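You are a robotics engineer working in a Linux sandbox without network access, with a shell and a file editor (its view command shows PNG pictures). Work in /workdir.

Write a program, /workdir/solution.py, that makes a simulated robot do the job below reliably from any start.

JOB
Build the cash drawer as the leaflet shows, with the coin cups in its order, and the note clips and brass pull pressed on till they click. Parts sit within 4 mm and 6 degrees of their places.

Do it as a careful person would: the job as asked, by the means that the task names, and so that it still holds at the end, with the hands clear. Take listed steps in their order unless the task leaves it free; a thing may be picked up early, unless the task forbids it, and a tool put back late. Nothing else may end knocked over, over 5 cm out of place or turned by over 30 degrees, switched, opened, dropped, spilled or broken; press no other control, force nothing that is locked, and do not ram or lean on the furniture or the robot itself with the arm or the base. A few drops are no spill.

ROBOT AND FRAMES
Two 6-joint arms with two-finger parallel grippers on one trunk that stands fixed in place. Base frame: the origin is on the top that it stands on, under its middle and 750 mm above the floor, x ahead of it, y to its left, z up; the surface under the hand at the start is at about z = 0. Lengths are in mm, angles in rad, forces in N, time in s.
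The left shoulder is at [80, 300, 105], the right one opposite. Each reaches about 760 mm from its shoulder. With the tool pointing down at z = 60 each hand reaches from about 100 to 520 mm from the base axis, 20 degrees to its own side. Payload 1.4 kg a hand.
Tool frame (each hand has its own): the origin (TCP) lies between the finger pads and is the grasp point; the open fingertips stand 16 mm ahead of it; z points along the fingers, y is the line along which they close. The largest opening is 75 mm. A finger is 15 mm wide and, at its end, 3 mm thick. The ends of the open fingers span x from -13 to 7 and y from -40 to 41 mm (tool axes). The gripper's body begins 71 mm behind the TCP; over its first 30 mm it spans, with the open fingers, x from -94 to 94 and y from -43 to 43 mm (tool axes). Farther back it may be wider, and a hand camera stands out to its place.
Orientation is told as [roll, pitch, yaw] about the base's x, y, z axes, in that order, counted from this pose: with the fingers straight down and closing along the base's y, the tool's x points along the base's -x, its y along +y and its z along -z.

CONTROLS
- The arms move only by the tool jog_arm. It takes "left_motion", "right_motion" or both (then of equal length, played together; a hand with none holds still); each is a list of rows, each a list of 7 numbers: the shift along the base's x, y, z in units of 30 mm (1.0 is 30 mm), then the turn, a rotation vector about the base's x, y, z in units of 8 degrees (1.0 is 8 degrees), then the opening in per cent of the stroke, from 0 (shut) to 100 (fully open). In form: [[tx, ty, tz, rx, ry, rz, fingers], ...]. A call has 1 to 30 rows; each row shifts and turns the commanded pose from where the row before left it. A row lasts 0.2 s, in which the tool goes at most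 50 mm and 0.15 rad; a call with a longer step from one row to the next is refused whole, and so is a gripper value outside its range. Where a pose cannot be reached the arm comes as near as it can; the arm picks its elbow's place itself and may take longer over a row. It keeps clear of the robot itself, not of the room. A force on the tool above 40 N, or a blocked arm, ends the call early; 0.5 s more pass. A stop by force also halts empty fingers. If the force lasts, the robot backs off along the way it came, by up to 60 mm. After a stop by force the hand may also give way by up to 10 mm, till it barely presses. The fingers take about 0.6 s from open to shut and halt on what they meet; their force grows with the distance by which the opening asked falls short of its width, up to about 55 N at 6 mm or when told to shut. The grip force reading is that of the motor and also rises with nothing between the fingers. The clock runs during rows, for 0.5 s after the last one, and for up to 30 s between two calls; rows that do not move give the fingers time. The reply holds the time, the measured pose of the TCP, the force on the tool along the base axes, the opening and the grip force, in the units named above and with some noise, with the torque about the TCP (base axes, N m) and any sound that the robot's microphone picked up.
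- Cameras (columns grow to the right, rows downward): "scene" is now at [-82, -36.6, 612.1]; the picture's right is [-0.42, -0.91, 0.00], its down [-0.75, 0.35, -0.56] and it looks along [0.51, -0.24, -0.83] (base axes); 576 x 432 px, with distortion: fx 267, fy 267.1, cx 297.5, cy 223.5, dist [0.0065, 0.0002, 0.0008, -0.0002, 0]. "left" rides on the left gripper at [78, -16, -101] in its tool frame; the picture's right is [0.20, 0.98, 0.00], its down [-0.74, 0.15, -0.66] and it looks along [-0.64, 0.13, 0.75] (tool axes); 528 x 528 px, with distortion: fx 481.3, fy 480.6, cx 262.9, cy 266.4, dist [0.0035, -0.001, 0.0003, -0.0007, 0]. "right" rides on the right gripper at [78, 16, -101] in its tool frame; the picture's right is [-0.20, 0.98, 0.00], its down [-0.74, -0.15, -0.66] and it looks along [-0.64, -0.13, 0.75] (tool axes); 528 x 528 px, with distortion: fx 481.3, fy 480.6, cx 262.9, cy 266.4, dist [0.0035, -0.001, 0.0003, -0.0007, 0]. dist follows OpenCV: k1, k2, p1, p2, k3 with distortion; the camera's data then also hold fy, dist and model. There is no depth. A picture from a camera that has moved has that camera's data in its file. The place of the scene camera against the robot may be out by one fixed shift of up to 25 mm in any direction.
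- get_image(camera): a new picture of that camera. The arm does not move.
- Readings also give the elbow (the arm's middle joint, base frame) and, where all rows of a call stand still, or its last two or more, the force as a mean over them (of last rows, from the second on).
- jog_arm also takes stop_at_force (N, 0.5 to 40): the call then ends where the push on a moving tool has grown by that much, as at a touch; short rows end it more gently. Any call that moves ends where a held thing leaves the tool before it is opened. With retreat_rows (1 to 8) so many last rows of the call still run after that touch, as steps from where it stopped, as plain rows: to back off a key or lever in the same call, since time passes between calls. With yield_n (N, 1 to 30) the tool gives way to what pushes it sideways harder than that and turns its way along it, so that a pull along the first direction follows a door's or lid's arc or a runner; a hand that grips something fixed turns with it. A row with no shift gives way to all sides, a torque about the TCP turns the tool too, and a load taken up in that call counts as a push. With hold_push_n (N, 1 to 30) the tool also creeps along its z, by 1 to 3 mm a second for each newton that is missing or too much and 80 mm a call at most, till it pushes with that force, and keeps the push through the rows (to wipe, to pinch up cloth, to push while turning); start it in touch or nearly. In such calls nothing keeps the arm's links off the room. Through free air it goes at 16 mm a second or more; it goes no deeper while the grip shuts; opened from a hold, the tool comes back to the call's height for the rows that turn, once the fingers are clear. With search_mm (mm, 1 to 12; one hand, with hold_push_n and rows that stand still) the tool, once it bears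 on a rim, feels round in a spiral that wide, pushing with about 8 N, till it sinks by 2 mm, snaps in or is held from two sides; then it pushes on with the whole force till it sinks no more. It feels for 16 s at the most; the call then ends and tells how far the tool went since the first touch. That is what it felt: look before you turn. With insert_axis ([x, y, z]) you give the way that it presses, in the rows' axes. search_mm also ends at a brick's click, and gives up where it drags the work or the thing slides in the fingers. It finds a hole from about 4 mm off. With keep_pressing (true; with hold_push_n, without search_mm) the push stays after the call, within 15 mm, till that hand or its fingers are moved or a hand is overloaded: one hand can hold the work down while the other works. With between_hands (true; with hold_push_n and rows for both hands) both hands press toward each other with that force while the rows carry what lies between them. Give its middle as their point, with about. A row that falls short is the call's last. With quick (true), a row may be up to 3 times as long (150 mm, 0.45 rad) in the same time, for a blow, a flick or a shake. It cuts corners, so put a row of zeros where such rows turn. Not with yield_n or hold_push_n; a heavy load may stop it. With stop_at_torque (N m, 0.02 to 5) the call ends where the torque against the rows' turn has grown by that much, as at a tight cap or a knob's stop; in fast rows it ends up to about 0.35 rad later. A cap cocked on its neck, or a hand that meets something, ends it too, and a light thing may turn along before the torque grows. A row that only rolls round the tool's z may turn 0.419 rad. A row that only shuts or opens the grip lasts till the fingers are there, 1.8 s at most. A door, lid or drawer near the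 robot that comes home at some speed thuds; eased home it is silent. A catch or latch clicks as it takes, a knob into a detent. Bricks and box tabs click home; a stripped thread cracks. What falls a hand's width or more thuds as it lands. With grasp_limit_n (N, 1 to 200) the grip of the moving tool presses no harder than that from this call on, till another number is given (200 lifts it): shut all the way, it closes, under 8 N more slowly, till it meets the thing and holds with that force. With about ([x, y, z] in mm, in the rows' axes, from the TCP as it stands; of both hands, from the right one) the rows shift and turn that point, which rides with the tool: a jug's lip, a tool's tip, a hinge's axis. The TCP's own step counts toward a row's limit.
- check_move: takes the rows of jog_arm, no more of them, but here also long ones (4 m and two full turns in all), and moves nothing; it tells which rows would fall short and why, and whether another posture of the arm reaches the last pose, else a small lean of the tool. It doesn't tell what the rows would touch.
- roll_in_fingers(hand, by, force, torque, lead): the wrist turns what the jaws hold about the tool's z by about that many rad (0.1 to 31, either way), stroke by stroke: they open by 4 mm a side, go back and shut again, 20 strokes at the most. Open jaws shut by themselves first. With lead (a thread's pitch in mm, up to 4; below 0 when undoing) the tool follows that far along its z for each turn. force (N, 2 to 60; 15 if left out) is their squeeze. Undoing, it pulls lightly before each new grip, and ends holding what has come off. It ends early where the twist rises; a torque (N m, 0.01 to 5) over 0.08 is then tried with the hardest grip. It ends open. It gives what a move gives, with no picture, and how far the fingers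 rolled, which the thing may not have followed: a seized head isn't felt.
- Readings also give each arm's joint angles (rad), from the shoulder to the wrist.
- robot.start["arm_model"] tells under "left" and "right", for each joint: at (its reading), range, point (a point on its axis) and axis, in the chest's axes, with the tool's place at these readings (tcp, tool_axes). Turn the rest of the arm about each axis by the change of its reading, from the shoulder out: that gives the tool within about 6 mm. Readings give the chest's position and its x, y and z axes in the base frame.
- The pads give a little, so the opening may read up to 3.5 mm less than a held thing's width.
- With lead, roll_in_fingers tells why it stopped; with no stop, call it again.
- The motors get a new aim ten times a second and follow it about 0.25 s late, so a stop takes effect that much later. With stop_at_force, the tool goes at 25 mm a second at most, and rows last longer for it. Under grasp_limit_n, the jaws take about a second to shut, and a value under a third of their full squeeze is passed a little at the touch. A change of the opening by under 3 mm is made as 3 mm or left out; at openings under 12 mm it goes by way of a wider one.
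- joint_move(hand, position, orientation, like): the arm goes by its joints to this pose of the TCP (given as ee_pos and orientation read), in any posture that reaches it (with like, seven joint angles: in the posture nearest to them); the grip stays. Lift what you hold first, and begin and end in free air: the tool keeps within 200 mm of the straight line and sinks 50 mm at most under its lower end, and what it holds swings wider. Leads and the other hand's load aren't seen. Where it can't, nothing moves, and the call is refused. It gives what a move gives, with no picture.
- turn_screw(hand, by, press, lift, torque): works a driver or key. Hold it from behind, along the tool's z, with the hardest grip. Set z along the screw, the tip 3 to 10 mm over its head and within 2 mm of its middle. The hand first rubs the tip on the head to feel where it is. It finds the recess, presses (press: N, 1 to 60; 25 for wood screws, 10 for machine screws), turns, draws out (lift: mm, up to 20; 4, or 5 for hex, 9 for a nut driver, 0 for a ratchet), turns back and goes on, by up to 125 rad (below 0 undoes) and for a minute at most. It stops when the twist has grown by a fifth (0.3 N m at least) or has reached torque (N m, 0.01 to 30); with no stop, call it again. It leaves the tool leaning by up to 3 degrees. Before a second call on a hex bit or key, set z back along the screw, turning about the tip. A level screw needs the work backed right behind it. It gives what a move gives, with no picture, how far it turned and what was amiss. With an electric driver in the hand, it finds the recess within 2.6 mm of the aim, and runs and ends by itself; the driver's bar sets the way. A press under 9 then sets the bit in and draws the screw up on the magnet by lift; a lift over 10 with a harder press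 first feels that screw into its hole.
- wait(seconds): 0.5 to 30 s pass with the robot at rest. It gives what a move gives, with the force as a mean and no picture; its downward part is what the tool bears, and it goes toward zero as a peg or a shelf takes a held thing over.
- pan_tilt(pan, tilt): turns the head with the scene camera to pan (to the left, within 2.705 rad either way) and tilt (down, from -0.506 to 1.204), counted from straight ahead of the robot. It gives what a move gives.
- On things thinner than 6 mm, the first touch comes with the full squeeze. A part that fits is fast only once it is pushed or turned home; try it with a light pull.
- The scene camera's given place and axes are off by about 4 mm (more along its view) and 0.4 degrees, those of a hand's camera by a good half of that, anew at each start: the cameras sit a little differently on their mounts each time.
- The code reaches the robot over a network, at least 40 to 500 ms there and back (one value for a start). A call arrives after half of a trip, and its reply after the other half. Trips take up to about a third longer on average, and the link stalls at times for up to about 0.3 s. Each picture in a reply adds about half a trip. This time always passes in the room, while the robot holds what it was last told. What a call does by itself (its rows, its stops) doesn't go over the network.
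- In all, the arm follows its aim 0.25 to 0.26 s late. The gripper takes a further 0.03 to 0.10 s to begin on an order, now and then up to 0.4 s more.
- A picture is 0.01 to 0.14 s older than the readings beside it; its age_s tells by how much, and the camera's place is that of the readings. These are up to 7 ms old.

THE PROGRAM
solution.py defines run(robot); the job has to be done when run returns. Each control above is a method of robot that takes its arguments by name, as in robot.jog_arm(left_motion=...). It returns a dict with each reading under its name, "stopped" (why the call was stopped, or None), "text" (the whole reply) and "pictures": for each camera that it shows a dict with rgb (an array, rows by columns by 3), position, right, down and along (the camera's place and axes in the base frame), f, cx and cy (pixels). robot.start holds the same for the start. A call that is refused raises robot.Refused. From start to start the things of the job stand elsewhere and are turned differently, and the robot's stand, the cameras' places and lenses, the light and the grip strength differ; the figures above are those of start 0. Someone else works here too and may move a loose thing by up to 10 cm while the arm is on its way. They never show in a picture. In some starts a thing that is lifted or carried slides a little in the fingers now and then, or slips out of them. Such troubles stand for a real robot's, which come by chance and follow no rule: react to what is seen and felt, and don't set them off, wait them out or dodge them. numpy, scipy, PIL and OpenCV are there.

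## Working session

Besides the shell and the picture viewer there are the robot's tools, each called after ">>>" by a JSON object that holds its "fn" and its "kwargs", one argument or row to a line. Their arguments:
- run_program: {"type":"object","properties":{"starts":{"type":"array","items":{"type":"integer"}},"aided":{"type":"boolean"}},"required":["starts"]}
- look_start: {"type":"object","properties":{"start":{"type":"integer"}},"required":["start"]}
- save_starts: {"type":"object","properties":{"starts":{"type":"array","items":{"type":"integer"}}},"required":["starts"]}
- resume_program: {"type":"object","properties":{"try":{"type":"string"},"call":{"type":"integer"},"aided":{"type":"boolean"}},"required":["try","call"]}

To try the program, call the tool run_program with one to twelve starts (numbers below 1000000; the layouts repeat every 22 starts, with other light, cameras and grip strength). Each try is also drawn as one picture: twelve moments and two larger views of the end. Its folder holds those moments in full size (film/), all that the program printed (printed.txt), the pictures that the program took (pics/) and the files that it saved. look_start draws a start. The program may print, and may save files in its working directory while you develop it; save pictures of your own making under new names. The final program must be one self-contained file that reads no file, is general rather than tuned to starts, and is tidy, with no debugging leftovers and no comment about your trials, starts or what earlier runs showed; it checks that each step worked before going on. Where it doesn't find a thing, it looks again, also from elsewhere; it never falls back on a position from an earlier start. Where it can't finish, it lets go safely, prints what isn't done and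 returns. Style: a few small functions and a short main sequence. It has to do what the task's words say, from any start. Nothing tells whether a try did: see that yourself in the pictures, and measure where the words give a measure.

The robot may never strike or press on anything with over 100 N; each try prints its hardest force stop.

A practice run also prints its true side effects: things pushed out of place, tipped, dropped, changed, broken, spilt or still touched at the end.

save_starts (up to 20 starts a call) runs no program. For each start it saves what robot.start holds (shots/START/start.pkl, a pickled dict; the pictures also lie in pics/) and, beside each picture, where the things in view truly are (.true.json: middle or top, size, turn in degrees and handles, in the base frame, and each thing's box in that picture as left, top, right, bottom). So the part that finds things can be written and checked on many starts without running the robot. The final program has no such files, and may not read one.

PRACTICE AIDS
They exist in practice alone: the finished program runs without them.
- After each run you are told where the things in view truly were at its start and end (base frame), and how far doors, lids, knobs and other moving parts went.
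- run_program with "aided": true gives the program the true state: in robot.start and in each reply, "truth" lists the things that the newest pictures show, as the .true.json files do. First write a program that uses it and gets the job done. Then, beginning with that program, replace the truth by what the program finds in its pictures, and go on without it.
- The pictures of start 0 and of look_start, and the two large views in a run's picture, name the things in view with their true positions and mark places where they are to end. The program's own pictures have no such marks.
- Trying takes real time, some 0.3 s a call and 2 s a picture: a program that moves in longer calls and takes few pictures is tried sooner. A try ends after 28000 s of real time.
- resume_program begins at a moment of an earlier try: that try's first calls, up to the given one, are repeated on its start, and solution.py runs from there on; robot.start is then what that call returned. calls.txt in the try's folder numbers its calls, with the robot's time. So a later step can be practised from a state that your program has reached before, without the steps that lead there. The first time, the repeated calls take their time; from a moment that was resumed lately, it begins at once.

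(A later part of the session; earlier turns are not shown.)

```bash
cd /workdir && cat src/f_finding.py && sed -n 1,41p src/g_planning.py
```

```text
# ---------------------------------------------------------------- finding things

# Brightness, red against blue and purple against green, beside the table's: mean and scatter.
COLOURS = {'table': ([-0.1, 0, 0], [0.3, 0.05, 0.03]), 'wood': ([-0.45, 0.22, -0.02], [0.45, 0.16, 0.06]),
           'white': ([-0.17, -0.2, 0.01], [0.25, 0.06, 0.04]), 'black': ([-1.1, -0.21, 0.04], [0.42, 0.1, 0.04]),
           'red': ([-0.95, 0.65, 0.5], [0.35, 0.2, 0.17]), 'yellow': ([-0.65, 0.88, -0.46], [0.3, 0.2, 0.09]),
           'green': ([-0.9, -0.3, -0.53], [0.35, 0.14, 0.18]), 'blue': ([-0.85, -0.9, 0.07], [0.35, 0.27, 0.07]),
           'brass': ([-0.4, 0.62, -0.27], [0.4, 0.25, 0.07]), 'pale': ([0.15, -0.11, 0], [0.2, 0.04, 0.03])}
ALIKE = {'white': ['black', 'pale'], 'black': ['white'], 'yellow': ['brass'], 'brass': ['yellow', 'red']}


def on_table(world, points, margin=0):
    """Whether points are over this job's part of the table."""
    x, y, _ = np.moveaxis(apply(inv(world.jig.pose), points), -1, 0)
    back = np.select([y > 400 - margin, y > 60 - margin, y > margin - 120], [70, 155, 230], 175)
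    return (x > margin - 400) & (x < back - margin) & (np.abs(y) < 560 - margin)


def colour_shares(world, view):
    """For each colour, how likely each pixel is to be of it."""
    if 'shares' not in view.maps:
        bare = view.open.copy()
        for node, shape in world.things():
            view.paint(bare, shape, node.pose, 0)
        pixels = np.argwhere(bare[::4, ::4])[:, ::-1] * 4
        u, v = pixels[on_table(world, view.on_level(pixels, 0), 15)].T
        if len(u) > 600:
            world.table_colours[view.camera] = np.median(view.colour[v, u], 0)
        colour = cv2.GaussianBlur(view.colour, (0, 0), 0.7) - world.table_colours.get(view.camera, np.median(view.colour, (0, 1)))
        odds = np.array([(1 + (((colour - mean) / scatter) ** 2).sum(-1) / 4) ** -4 / np.prod(scatter)
                         for mean, scatter in np.array(list(COLOURS.values()), np.float32)])
        view.maps['shares'] = dict(zip(COLOURS, odds / odds.sum(0)))
    return view.maps['shares']


def likeness(world, view, part):
    """For each pixel, from -1 to 1, how much it looks like the part and not like something known."""
    shares, others = colour_shares(world, view), np.zeros_like(view.open)
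    for node, shape in world.things(part):
        if part.colour == 'white' or node in world.parts and node.colour != 'wood':
            view.paint(others, shape, node.pose, 1)
    like = 2 * shares[part.colour] + sum(shares[name] for name in ALIKE.get(part.colour, ())) - 1
    return np.where(cv2.dilate(others, np.ones((5, 5))), like * (like < 0) / 4, like) * view.open


def blobs(world, view, part, point, scatter):
    """The middles of patches of the part's colour and size, on or over the table; the clearest and nearest to a point first."""
    size = np.median(np.ptp(part.kind.lumps[0], axis=0)) * view.focal[0] / norm(point - view.camera.pose[:3, 3])
    like = np.maximum(likeness(world, view, part), 0)
    patch = cv2.GaussianBlur(like, (0, 0), size / 3) - cv2.GaussianBlur(like, (0, 0), size)
    pixels = np.argwhere((patch > 0.04) & (patch == cv2.dilate(patch, np.ones((int(size) + 3,) * 2))))[:, ::-1]
    pixels = pixels[on_table(world, view.on_level(pixels, 10)) | on_table(world, view.on_level(pixels, 60), 15)]
    away = norm(view.on_level(pixels, point[2]) - point)
    return pixels[np.argsort(-patch[pixels[:, 1], pixels[:, 0]] / (1 + (away / scatter) ** 2))]


def overlap(view, like, part, T, reach):
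    """The best score of the part's silhouette, in square mm, and the pose that has it, within a reach in mm of a pose."""
    middle = apply(T, [part.shape.middle])
    scale = view.focal[0] / norm(middle[0] - view.camera.pose[:3, 3])
    inside = view.paint(np.zeros_like(view.open), part.kind.painted, T, 1)
    u, v, width, height = cv2.boundingRect(inside)
    if not width:
        return 0, T
    slide, rim, step = int(reach * scale), int(4 * scale) + 2, 1 + (scale > 1.2)
    inside = np.pad(inside[v:v + height, u:u + width], rim)
    around = cv2.dilate(inside, np.ones((2 * rim + 1,) * 2)) - inside
    window = cv2.getRectSubPix(np.pad(like, 1), np.add(inside.shape[::-1], 2 * slide), (u + width / 2 + 0.5, v + height / 2 + 0.5))
    window, inside, around = (image[::step, ::step].astype(np.float32) for image in (window, inside, around))
    scores = cv2.matchTemplate(window, inside, cv2.TM_CCORR) - cv2.matchTemplate(np.maximum(window, 0), around, cv2.TM_CCORR) / 2
    _, best, _, corner = cv2.minMaxLoc(scores)
    moved = view.on_level(view.project(middle) + np.multiply(corner, step) - slide, middle[0, 2])
    return best * (step / scale) ** 2, pose(*(moved - middle)[0]) @ T


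def guesses(view, like, part, rest, pixels):
    """Scores and poses, the best first, in which the part would cover patches of its colour."""
    found, reach = [], part.shape.radius / 3
    for pixel, yaw, lump in itertools.product(pixels, np.arange(0, 360, max(5, 480 / part.shape.radius)), part.kind.lumps):
        anchor = apply(pose(yaw=yaw) @ rest, [(lump.min(0) + lump.max(0)) / 2])
        T = pose(*(view.on_level(pixel[None], anchor[0, 2]) - anchor)[0], yaw=yaw) @ rest
        found.append(overlap(view, like, part, T, reach))
    return sorted((guess for guess in found if guess[0] > 40), key=lambda guess: -guess[0])


def spanning(view, part, rest, pixels):
    """Poses in which a part with a lump at each end would reach from one patch to another."""
    anchors = apply(rest, [(lump.min(0) + lump.max(0)) / 2 for lump in part.kind.lumps])
    for pair in itertools.permutations(pixels, 2) if len(anchors) == 2 else ():
        ends = view.on_level(np.array(pair), anchors[:, 2:])
        due, span = (complex(*(points[1] - points[0])[:2]) for points in (anchors, ends))
        if abs(abs(span) - abs(due)) < 16:
            yield pose(*ends.mean(0), yaw=np.angle(span / due, deg=True)) @ pose(*-anchors.mean(0)) @ rest


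def apart(part, T, other):
    return norm(apply(T - other, part.shape.corners)).mean()


def distinct(part, poses, least, count):
    """The first few poses that are at least so far apart."""
    kept = []
    for T in poses:
        if len(kept) < count and all(apart(part, T, other) > least for other in kept):
            kept.append(T)
    return kept


def try_pose(view, body, T, doubt, riders=(), parent=None):
    """What would come of laying a body at a pose and fitting it, with what rides on it, to a picture."""
    kalman = body.kalman
    saved = kalman.x.copy(), kalman.cov.copy(), body.base, body.parent, body.known
    body.lay(T, doubt, parent)
    share, weight = overall(fit(view, [body, *riders], 0))
    trial = SimpleNamespace(start=T, doubt=doubt, pose=body.pose, share=share, weight=weight, score=(share - 0.35) * weight)
    kalman.x, kalman.cov, body.base, body.parent, body.known = saved
    return trial


def colour_found(world, view, part, T):
    """How likely each pixel is to be of the part's colour, where it should show if it has a pose."""
    inside = view.paint(np.zeros_like(view.open), part.kind.painted, T, 1)
    pixels = np.argwhere((inside * view.open)[::2, ::2])[:, ::-1] * 2
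    placed = [(part.kind.painted, T)] + [(shape, node.pose) for node, shape in world.things(part)]
    u, v = pixels[view.cast([(shape, inv(view.camera.pose) @ T) for shape, T in placed], pixels)[2] == 0].T
    return colour_shares(world, view)[part.colour][v, u]


def looks_right(world, view, part, T):
    """Whether the part has its colour where it should show. Wood is too like the table to tell."""
    found = [1] if part.colour == 'wood' else colour_found(world, view, part, T)
    return np.sum(found) > 0.3 * len(found)


def floor_under(world, point):
    """What a thing at a point would rest on, as a pose: the case's bottom, the rack's or the table."""
    for body, top in (world.case, 8), (world.rack, 6):
        if body.shape.gap(apply(inv(body.pose), [[*point[:2], 3]]))[0] < 0:
            return pose(z=top)
    return pose()


def lay_flat(world, part):
    """If the part is all but at rest on its floor, takes it to be so."""
    to_floor = inv(floor_under(world, part.middle))
    for rest in part.kind.rests:
        T = to_floor @ part.pose @ inv(rest)
        if abs(T[2, 3]) < 5 and T[2, 2] > 0.996:
            for k, sigma in (2, 0.3), (3, 0.004), (4, 0.004):
                T = to_floor @ part.pose @ inv(rest)
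                world.kalman.observe((adjoint(rest) @ part.jacobian())[k], [-T[2, 3], -T[2, 1], T[2, 0]][k - 2], sigma)
            return


def clash(world, part, T):
    """A penalty for a pose at which the part would reach into the table or into other things."""
    points = apply(pose(z=3) @ T, part.kind.painted.skin(6))
    others = [body for body in world.bodies if body.sure and body is not part or body is world.leaflet]
    inside = sum((body.shape.gap(apply(inv(body.pose), points)) < -1.5).sum() for body in others)
    return min(inside, 20) + 3 * max(0, -4 - apply(T, part.shape.corners)[:, 2].min())


def is_taken(world, part, T):
    """Whether another part of the same kind is known to have this pose."""
    return any(other.sure and other.kind is part.kind and apart(part, T, other.pose) < 15 for other in world.parts if other is not part)


def weigh_poses(world, view, part, point, earlier):
    """Trials of the ways in which a part might lie near a point, the best first."""
    like, pixels = likeness(world, view, part), blobs(world, view, part, point, 80)[:4]
    rests = [floor_under(world, point) @ rest for rest in part.kind.rests] + part.kind.propped
    found = [guesses(view, like, part, rest, pixels[:2]) for rest in rests]
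    least = 0.5 * max([score for options in found for score, _ in options], default=0)
    poses = [*earlier, *(T for rest in rests for T in spanning(view, part, rest, pixels))]
    for options in found:
        poses += distinct(part, [T for score, T in options if score > least], 9, 4)
    tilt = min(6, 400 / part.shape.radius)
    trials = [try_pose(view, part, T, [4, 4, 6, tilt, tilt, 6]) for T in poses]
    best = distinct(part, [trial.pose for trial in sorted(trials, key=lambda trial: -trial.score)], 9, 3)
    trials += [try_pose(view, part, T @ turn, [3, 3, 3, tilt, tilt, 3]) for T in best for turn in (pose(), pose(yaw=180))]
    for trial in trials:
        trial.score += overlap(view, like, part, trial.pose, 0)[0] / 0.9 / part.shape.radius
        trial.score += 6 * (trial.pose[2, 2] > 0.98) - clash(world, part, trial.pose)
    return sorted((trial for trial in trials if not is_taken(world, part, trial.pose)), key=lambda trial: -trial.score)


def sees(world, view, part):
    """Corrects the camera, then the part's pose; true if the part is where it was thought to be."""
    world.orient(view, part)
    for slack in 1, 2, 0:
        share, weight = fit(view, [part], 0.5)[part]
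        if share >= 0.5 and weight > 8:
            return True
        part.doubt(spread(slack * np.array([3, 3, 2, 1, 1, 2]), pose(*part.shape.middle)))
    return False


def look_at(world, part, point, eyes, poses=()):
    """A picture of the part's surroundings from a new side; given a board's likely poses, a close one of the marks on its face."""
    distance, facing = 190 + part.shape.radius * 0.8, np.zeros(3)
    if poses and part in world.boards:
        distance, facing = 200, poses[0][:3, np.ptp(part.shape.corners, axis=0).argmin()]
    view = world.look(world.arms, point, distance, [part], eyes, facing=facing)
    eyes.append(view.camera.pose[:3, 3])
    return view


def confirm(world, part):
    """Whether the part still lies where it is thought to, and the same way round."""
    eyes = []
    for _ in range(2):
        before, view = part.middle, look_at(world, part, part.middle, eyes)
        if sees(world, view, part) and looks_right(world, view, part, part.pose) and norm(part.middle - before) < 15:
            same, turned = (try_pose(view, part, part.pose @ pose(yaw=yaw), [2, 2, 1, 1, 1, 1]) for yaw in (0, 180))
            if same.share > (0.62 if part.colour == 'wood' else 0.45):
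                return turned.score < same.score * 1.1 and not is_taken(world, part, part.pose)
    return False


def examine(world, part, point, earlier):
    """Looks near a point from several sides, till one way for the part to lie there clearly leads."""
    eyes, votes, misses = [], [], 0
    while len(votes) < 5 and misses < 2:
        view = look_at(world, part, point, eyes, earlier)
        world.orient(view, part)
        trials = likely_poses(world, view, part, point, earlier)
        if not trials:
            misses += 1
            continue
        best = trials[0]
        rival = max([trial.score for trial in trials if apart(part, trial.pose, best.pose) > 10], default=0)
        votes.append((best.pose, min(best.score - rival + 3, 25)))
        lead = sum(margin if apart(part, T, best.pose) < 12 else -margin / 2 for T, margin in votes)
        if lead > (20 if part.kind is CUP else 26) - 5 * max(0, len(votes) - 2):
            part.lay(best.start, best.doubt)
            fit(view, [part], 0)
            lay_flat(world, part)
            return True
        point, earlier = apply(best.pose, [part.shape.middle])[0], distinct(part, [trial.pose for trial in trials], 10, 3)
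    return False


def likely_poses(world, view, part, point, earlier=()):
    """As weigh_poses, but nothing unless the best of them is convincing."""
    trials = [trial for trial in weigh_poses(world, view, part, point, earlier) if trial.share > 0.52 and trial.weight > 12 and trial.score > 0]
    trials = [trial for trial in trials if part not in world.boards or on_table(world, trial.pose[:3, 3])]
    return trials if trials and looks_right(world, view, part, trials[0].pose) else []


def frozen(world, view):
    """Two copies of a view that stay valid when its camera moves on: the whole, and one without the edges of known things."""
    view = copy.copy(view)
    view.camera = SimpleNamespace(pose=view.camera.pose, kalman=world.kalman, jacobian=lambda: 0)
    view.scene = [(body, body.shape) for body in world.bodies]
    known, stray = view.outline([body for body in world.bodies if body.known]), copy.copy(view)
    lines = np.rint(np.stack([known.pixels - known.along, known.pixels + known.along], 1)).astype(np.int32)
    stray.open, stray.maps = cv2.polylines(view.open.copy(), list(lines), False, 0, 2), {}
    return view, stray


def fallen_poses(views, board, point, roll):
    """The poses of a board, near a point and a roll about its length, that best lay its long edges on those of some pictures."""
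    size = np.ptp(board.shape.corners, axis=0)
    half, lengthwise = np.sort(size)[[2, 0, 1]] / 2, pose(yaw=90 * (size[0] < size[1]))
    x, y = (board.pose @ lengthwise)[:2, 0]
    points, runs, _ = Shape([box(*np.outer(half, [-1, 1]).ravel())]).edge_pieces(30)

    def poses(samples):
        turns = Rotation.from_euler('xyz', [roll, 0, np.degrees(np.arctan2(y, x))] + samples[:, 3:] * [10, 11, 25], degrees=True)
        heights = np.abs(samples[:, 2]) * 28 + np.abs(turns.as_matrix()[:, 2]) @ half - 3
        return from_twist(np.c_[point[:2] + samples[:, :2] * 50, heights, turns.as_rotvec()])

    def score(samples, blur):
        T, total = poses(samples), -samples ** 2 @ [0.1, 0.1, 0.1, 0.5, 0.1, 0.1]
        for view in views:
            eye = (inv(poses(np.zeros((1, 6)))[0]) @ view.camera.pose)[:3, 3]
            shows = (np.isclose(np.abs(points), half) & (points * (eye - points) > 0)).any(1) & (norm(runs) > 10)
            outline = Outline(points=points[shows], runs=runs[shows], weight=np.ones(shows.sum()))
            total += view.edge_score(outline, inv(view.camera.pose) @ T, blur)
        return total
    best = poses(anneal(score, 6, (10, 10, 10, 6, 6, 4, 4, 2, 2), 150000, 300)[None])[0]
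    return [best @ pose(roll=over, yaw=around) @ inv(lengthwise) for over in (0, 180) for around in (0, 180)]


def try_board(world, views, board, T):
    """What would come of fitting a board to several pictures. It is unlikely to have turned end for end."""
    kalman, half = world.kalman, np.ptp(board.shape.corners, axis=0) / 2
    saved, ahead = (kalman.x.copy(), kalman.cov.copy(), board.base, board.parent), board.pose[:3, half.argmax()]
    for _ in range(2):
        board.put(T, spread(np.r_[4, 4, 4, 250 / np.sqrt(half @ half - half ** 2)]))
        share, weight = overall({view: fit(view, [board], 0)[board] for view in views})
        T = board.pose
    score = (share - 0.5) * weight - clash(world, board, T) + 3 * len(views) * (T[:3, half.argmax()] @ ahead)
    trial = SimpleNamespace(pose=T, cov=kalman.cov[board.slots, board.slots], share=share, weight=weight, score=score)
    kalman.x, kalman.cov, board.base, board.parent = saved
    return trial


def examine_board(world, board, point, poses):
    """As examine, for a board, which may have come down across other things and is known by its edges alone."""
    eyes, views = [], []
    while len(views) < 6:
        view = look_at(world, board, point, eyes)
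        world.orient(view, board)
        views.append(frozen(world, view))
        if len(views) < 2:
            continue
        whole, stray = zip(*views)
        poses = poses + [T for roll in range(0, 180, 30) for T in fallen_poses(stray, board, point, roll)]
        best, *others = sorted((try_board(world, whole, board, T) for T in distinct(board, poses, 4, 30)), key=lambda trial: -trial.score)
        rival = max(trial.score for trial in others if apart(board, trial.pose, best.pose) > 8)
        clear = best.weight > 100 and best.share > 0.8 - 0.02 * len(views) and best.score - rival > 24 - 4 * len(views)
        if len(views) > 2 and clear and on_table(world, best.pose[:3, 3]):
            board.put(best.pose, best.cov * 4)
            lay_flat(world, board)
            return True
        poses = [best.pose]
        if best.score > 8 * len(views):
            point = best.pose[:3, 3]
        elif len(views) > 3:
            break
    return False


def leads(world, part, last):
    """Points at which a part might be, each with the way to look for it there and the poses that it might have.

    First comes where it was last, then what the head sees, then what the hands see all over the table.
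    """
    centre, is_board = np.array([220, 0, 15]), part in world.boards
    for T in last:
        centre = np.minimum(apply(T, [part.shape.middle])[0], [np.inf, np.inf, 45])
        yield examine_board if is_board else examine, centre, last
    if not is_board:
        view = world.look_from_above()
        yield from ((examine, point, last) for point in view.on_level(blobs(world, view, part, centre, 300)[:3], 15))
    grid = np.array([[x, y, 15] for x in (330, 170, 450, 30) for y in range(-640, 561, 160)])
    grid = sorted(grid[on_table(world, grid)], key=lambda point: norm(point - centre))
    for point in grid:
        try:
            view = world.look(world.arms, point, 300)
        except Trouble:
            continue
        world.orient(view)
        for trial in likely_poses(world, view, part, point)[:1]:
            yield examine, apply(trial.pose, [part.shape.middle])[0], [trial.pose]
    yield from ((examine_board, point, last) for point in grid[:8 * is_board])


def find(world, part):
    """Searches the table for a part."""
    last = [part.pose] * (part.known or part in world.boards)
    part.known = part.sure = False
    for search, point, poses in leads(world, part, last):
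        with suppress(Trouble):
            if search(world, part, point, poses):
                part.known = part.sure = True
                part.failed *= any(apart(part, T, part.pose) < 10 for T in last)
                return
    raise Lost('it is nowhere to be seen')


def locate(world, part):
    """Makes sure of a part's place. After failed grasps it is not enough that it seems to be where it was."""
    part.sure = False
    part.sure = part.known and len(part.failed) < (1 if part in world.boards else 2) and confirm(world, part)
    if not part.sure:
        find(world, part)


def has_moved(world, view, part):
    """Whether the place of a part is in view but lacks its colour."""
    found = [] if part.colour == 'wood' else colour_found(world, view, part, part.pose)
    return len(found) > 12 and np.mean(found) < 0.15


def spot_fixed(world, body, anchors, doubt, riders=(), parent=None):
    """Finds a big fixed thing with the head, trying from each of some poses."""
    for pan in 0, -0.45, 0.45:
        view = world.look_from_above(pan)
        trials = [try_pose(view, body, T, doubt, riders, parent) for T in anchors]
        best = max(trials, key=lambda trial: (trial.share - 0.6) * trial.weight)
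        if best.share > 0.5 and best.weight > 40:
            body.lay(best.pose, doubt, parent)
            return fit(view, [body, *riders], 0)
    raise Trouble(f'the {body.name} is not to be seen')


def spot_leaflet(world):
    anchors = [world.jig.pose @ pose(180, y) for y in range(-340, -130, 40)]
    spot_fixed(world, world.leaflet, anchors, [15, 20, 0.01, 0, 0, 5], parent=world.jig)


def find_station(world):
    """Finds the jig with the case, and beside it the rack, the holder and the leaflet."""
    world.case.put(pose(), spread([0.3, 0.3, 0.01, 0, 0, 0.05]), world.jig)
    world.rack.put(pose(21, -345), spread([3, 3, 0.01, 0, 0, 0.5]), world.jig)
    world.holder.put(pose(127, 315), spread([3, 3, 0.01, 0, 0, 0.5]), world.jig)
    for part, seat in zip(world.boards, (pose(28, 0, 32), pose(-14, 0, 23), *(pose(x, 0, 29, yaw=-90) for x in (-52, -90)), pose(80, 0, 41))):
        part.put(seat, spread([2, 2, 0.3, 1, 1, 0.5]), world.rack)
    for part, seat in zip(world.clips + [world.pull], (pose(0, 0, 50), pose(0, 50, 50), pose(0, -50, 50), pose(-50, -107, 30))):
        part.put(seat, spread([1, 1, 1.5, 1, 1, 2]), world.holder)
    riders = [world.case, world.rack, world.holder, *world.boards]
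    support = spot_fixed(world, world.jig, [pose(330, y) for y in range(-320, 161, 60)], [40, 40, 0.01, 0, 0, 3], riders)
    for body in [world.jig, *riders, *world.clips, world.pull]:
        body.known, body.sure = True, body in (world.jig, *riders[:3]) or support.get(body, [0])[0] > 0.6
    spot_leaflet(world)


def cup_order(world, view):
    """The cups as the leaflet's view from above shows them; none unless all of them show clearly."""
    shares, readings = colour_shares(world, view), []
    images = [(shares[cup.colour] + shares['brass'] * (cup.colour == 'yellow')) * view.open for cup in world.cups]
    for dy, dz in itertools.product(range(-4, 5, 2), repeat=2):
        patches = [box(0, 0, -3, 3, -4, 4) + [0, -101.5 + 0.288 * y + dy, 29 + dz] for y in CUP_ROW]
        pixels = view.project(apply(world.leaflet.pose @ LEAFLET_FACE, patches))
        match = np.array([view.lookup(image, pixels).mean(1) for image in images]).T
        order = linear_sum_assignment(-match)[1]
        readings.append((match[range(6), order], order))
    clearness, order = max(readings, key=lambda reading: reading[0].sum())
    return [world.cups[k] for k in order if clearness.min() > 0.35]


def read_leaflet(world):
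    """Gives each cup its place, and puts the outer ones first in line."""
    for _ in range(4):
        eyes = []
        for _ in range(3):
            with suppress(Trouble):
                view = look_at(world, world.leaflet, apply(world.leaflet.pose @ LEAFLET_FACE, [[-20, -99, 45]])[0], eyes)
                world.leaflet.doubt(spread([3, 3, 1, 1, 1, 1]))
                cups = cup_order(world, view) if sees(world, view, world.leaflet) else []
                for cup, y in zip(cups, CUP_ROW):
                    cup.goal = pose(-74.5, y, 8)
                if cups:
                    return world.cups.sort(key=lambda cup: -abs(cup.goal[1, 3]))
        spot_leaflet(world)
    raise Trouble('the leaflet cannot be read')


# ---------------------------------------------------------------- planning

PLAY_ROOM = 12
RELAY_COST, PASSING_COST = 5, 6
SKEWS = [pose(z=10) @ pose(roll=roll, yaw=yaw) @ pose(z=-10) for roll in (0, 9, -9) for yaw in (0, 12, -12)]


def tool_costs(world, part, T, options, lift=28, margin=0.02):
    """What each of some grasps costs each arm with the part at a pose; infinite if out of reach or blocked."""
    tools, widths = T @ np.array([grasp.pose for grasp in options]), np.array([grasp.width for grasp in options])
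    slant, costs = np.degrees(np.arccos(np.clip(-tools[:, 2, 2], -1, 1))), np.full((2, len(options)), np.inf)
    for row, arm in zip(costs, world.arms):
        k = np.nonzero((slant < 62) & (norm(tools[:, :3, 3] - arm.points[1]) < 700))[0]
        if not len(k):
            continue
        q, miss = arm.solve(tools[k], margin=margin)
        others, misses = arm.solve(np.array([pose(z=lift) @ tools[k], tools[k] @ pose(z=-28)]), q, margin=margin)
        miss, gaps = np.maximum(miss, misses.max(0)), np.full(len(k), 6.0)
        for width, angles in itertools.product(set(widths[k]), (q, *others)):
            left = np.nonzero((miss < 8) & (widths[k] == width) & (gaps > 0.5))[0]
            if len(left):
                gaps[left] = np.minimum(gaps[left], world.room(arm, angles[left], width + PLAY_ROOM, [part, arm.other]))
        stretch = np.maximum(0, 1.15 - others[0, :, 2]) / 0.22
        cramp = np.maximum(0, 1 - np.abs(np.array([q, *others])[..., None] - arm.limits).min((0, 2, 3)) / 0.12)
        row[k] = np.where((gaps > 0.5) & (miss < 8), miss + (6 - gaps) * 0.8 + stretch ** 2 + 1.5 * cramp ** 2, np.inf)
    return costs + (slant / 25) ** 2 / 2 + [grasp.cost / 2 for grasp in options]


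def spot_costs(world, part, place, options):
    """As tool_costs for a spot on the table, which should not be close to the robot's own body."""
    feet = np.array([[0, 0]] + [arm.points[0, :2] for arm in world.arms])
    return tool_costs(world, part, place, options) + max(0, 200 - norm(feet - place[:2, 3]).min()) / 25


def is_caught(world, part):
    """Whether the part is a clip whose wires run into the holder's block. Working it loose may take more force than is allowed."""
    return part.kind is CLIP and BLOCK.gap(apply(inv(world.holder.pose) @ part.pose, CLIP_WIRES.skin(2))).min() < -3
```

```bash
cd /workdir && cat src/i_main.py && cat build.py
```

```text
# ---------------------------------------------------------------- the job

def calibrate(world, arm):
    """Learns an arm's errors from pictures of the fixed things, taken from several sides."""
    marks = [(world.case, [x, y, 30]) for x in (70, -70) for y in (130, -130)]
    marks += [(world.rack, [0, 60, 30]), (world.rack, [-30, -60, 30]), (world.holder, [-30, -50, 30])]
    points = sorted((apply(body.pose, [point])[0] for body, point in marks), key=lambda point: norm(point - arm.points[0] - [220, 0, 0]))
    eyes, good, bad = [], 0, 0
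    for point in points[:3] * 6:
        try:
            view = world.look([arm], point, 260 if good else 310, world.bodies, eyes, 18 if good > 1 else 29)
        except Trouble:
            continue
        eyes.append(arm.camera.pose[:3, 3])
        good, bad = (good + 1, 0) if world.orient(view) else (good, bad + 1)
        if good == 5:
            return
        if bad == 2:
            arm.forget()
            good = bad = 0
    raise Trouble(f'the {arm.side} arm could not be calibrated')


def get_ready(world):
    """Finds the station, calibrates the arms and finds every part."""
    for arm in world.arms:
        arm.line(pose(-60, 0, 110) @ arm.pose, 30, free=True)
    find_station(world)
    for arm in world.arms[::-1]:
        calibrate(world, arm)
    for part in world.boards + [world.pull] + world.clips[::-1]:
        with suppress(Trouble):
            part.sure = confirm(world, part)
    for part in world.parts:
        if not part.sure:
            with suppress(Trouble):
                find(world, part)


def keep_track(world):
    """Looks over the table, and finds again whatever someone has moved."""
    view = world.look_from_above()
    for part in [part for part in world.parts if part.known and has_moved(world, view, part)]:
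        part.fitted = False
        locate(world, part)


def carry(world, part, aside=False):
    """Takes a part one leg further: into the drawer, or to a spot on the table."""
    if not part.sure:
        locate(world, part)
    if is_caught(world, part):
        raise Lost('it is caught in the block, and is not to be forced')
    try:
        leg = next_leg(world, part, aside)
    except Trouble:
        find(world, part)
        leg = next_leg(world, part, aside)
    part.sure = False
    pick(world, part, leg)
    for wanted in leg.passes:
        pass_over(world, part.parent, wanted)
    if leg.place is None:
        fit_in(world, part.parent)
    else:
        set_down(world, part.parent, leg.place)


def advance(world, part):
    """Does the next thing that the part needs."""
    if not part.sure:
        locate(world, part)
    elif not is_seated(world, part) or part.kind.clicks and not part.clicked:
        keep_track(world)
        others = in_the_way(world, part) or hemming_in(world, part)
        carry(world, others[0] if others else part, aside=bool(others))
    else:
        part.put(part.goal, spread([1, 1.5, 0.2, 0.2, 0.2, 1.5] if part.kind is CUP else [0.4, 0.6, 0.2, 0.1, 0.1, 0.1]), world.case)
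        part.fitted = True


def install(world, parts):
    """Fits parts one after the other, and starts over with one whenever something goes wrong."""
    while not all(part.fitted for part in parts):
        if parts is world.clips and all(clip.sure for clip in parts):
            share_out_holes(world)
        part = next(part for part in parts if not part.fitted)
        part.patience -= 1
        if part.patience < 0:
            raise Trouble(f'the {part.name} cannot be fitted')
        try:
            advance(world, part)
        except Exception as trouble:
            print(f'{part.name}: {trouble}')
            part.patience -= 8 * isinstance(trouble, Lost)
            recover(world, part)


def run(robot):
    world = World(robot)
    try:
        get_ready(world)
        install(world, world.boards)
        read_leaflet(world)
        for parts in world.cups, world.clips, [world.pull]:
            install(world, parts)
        keep_track(world)
        install(world, world.parts)
    except Trouble as trouble:
        print('Stopped:', trouble)
    with suppress(Trouble):
        world.park()
    missing = [part.name for part in world.parts if not part.fitted]
    print('Not fitted: ' + ', '.join(missing) if missing else 'The cash drawer is built.')
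import glob,sys
src=''.join(open(f).read() for f in sorted(glob.glob('/workdir/src/*.py')))
open('/workdir/sol.py','w').write(src)
if len(sys.argv)>1: open('/workdir/solution.py','w').write(src)
```

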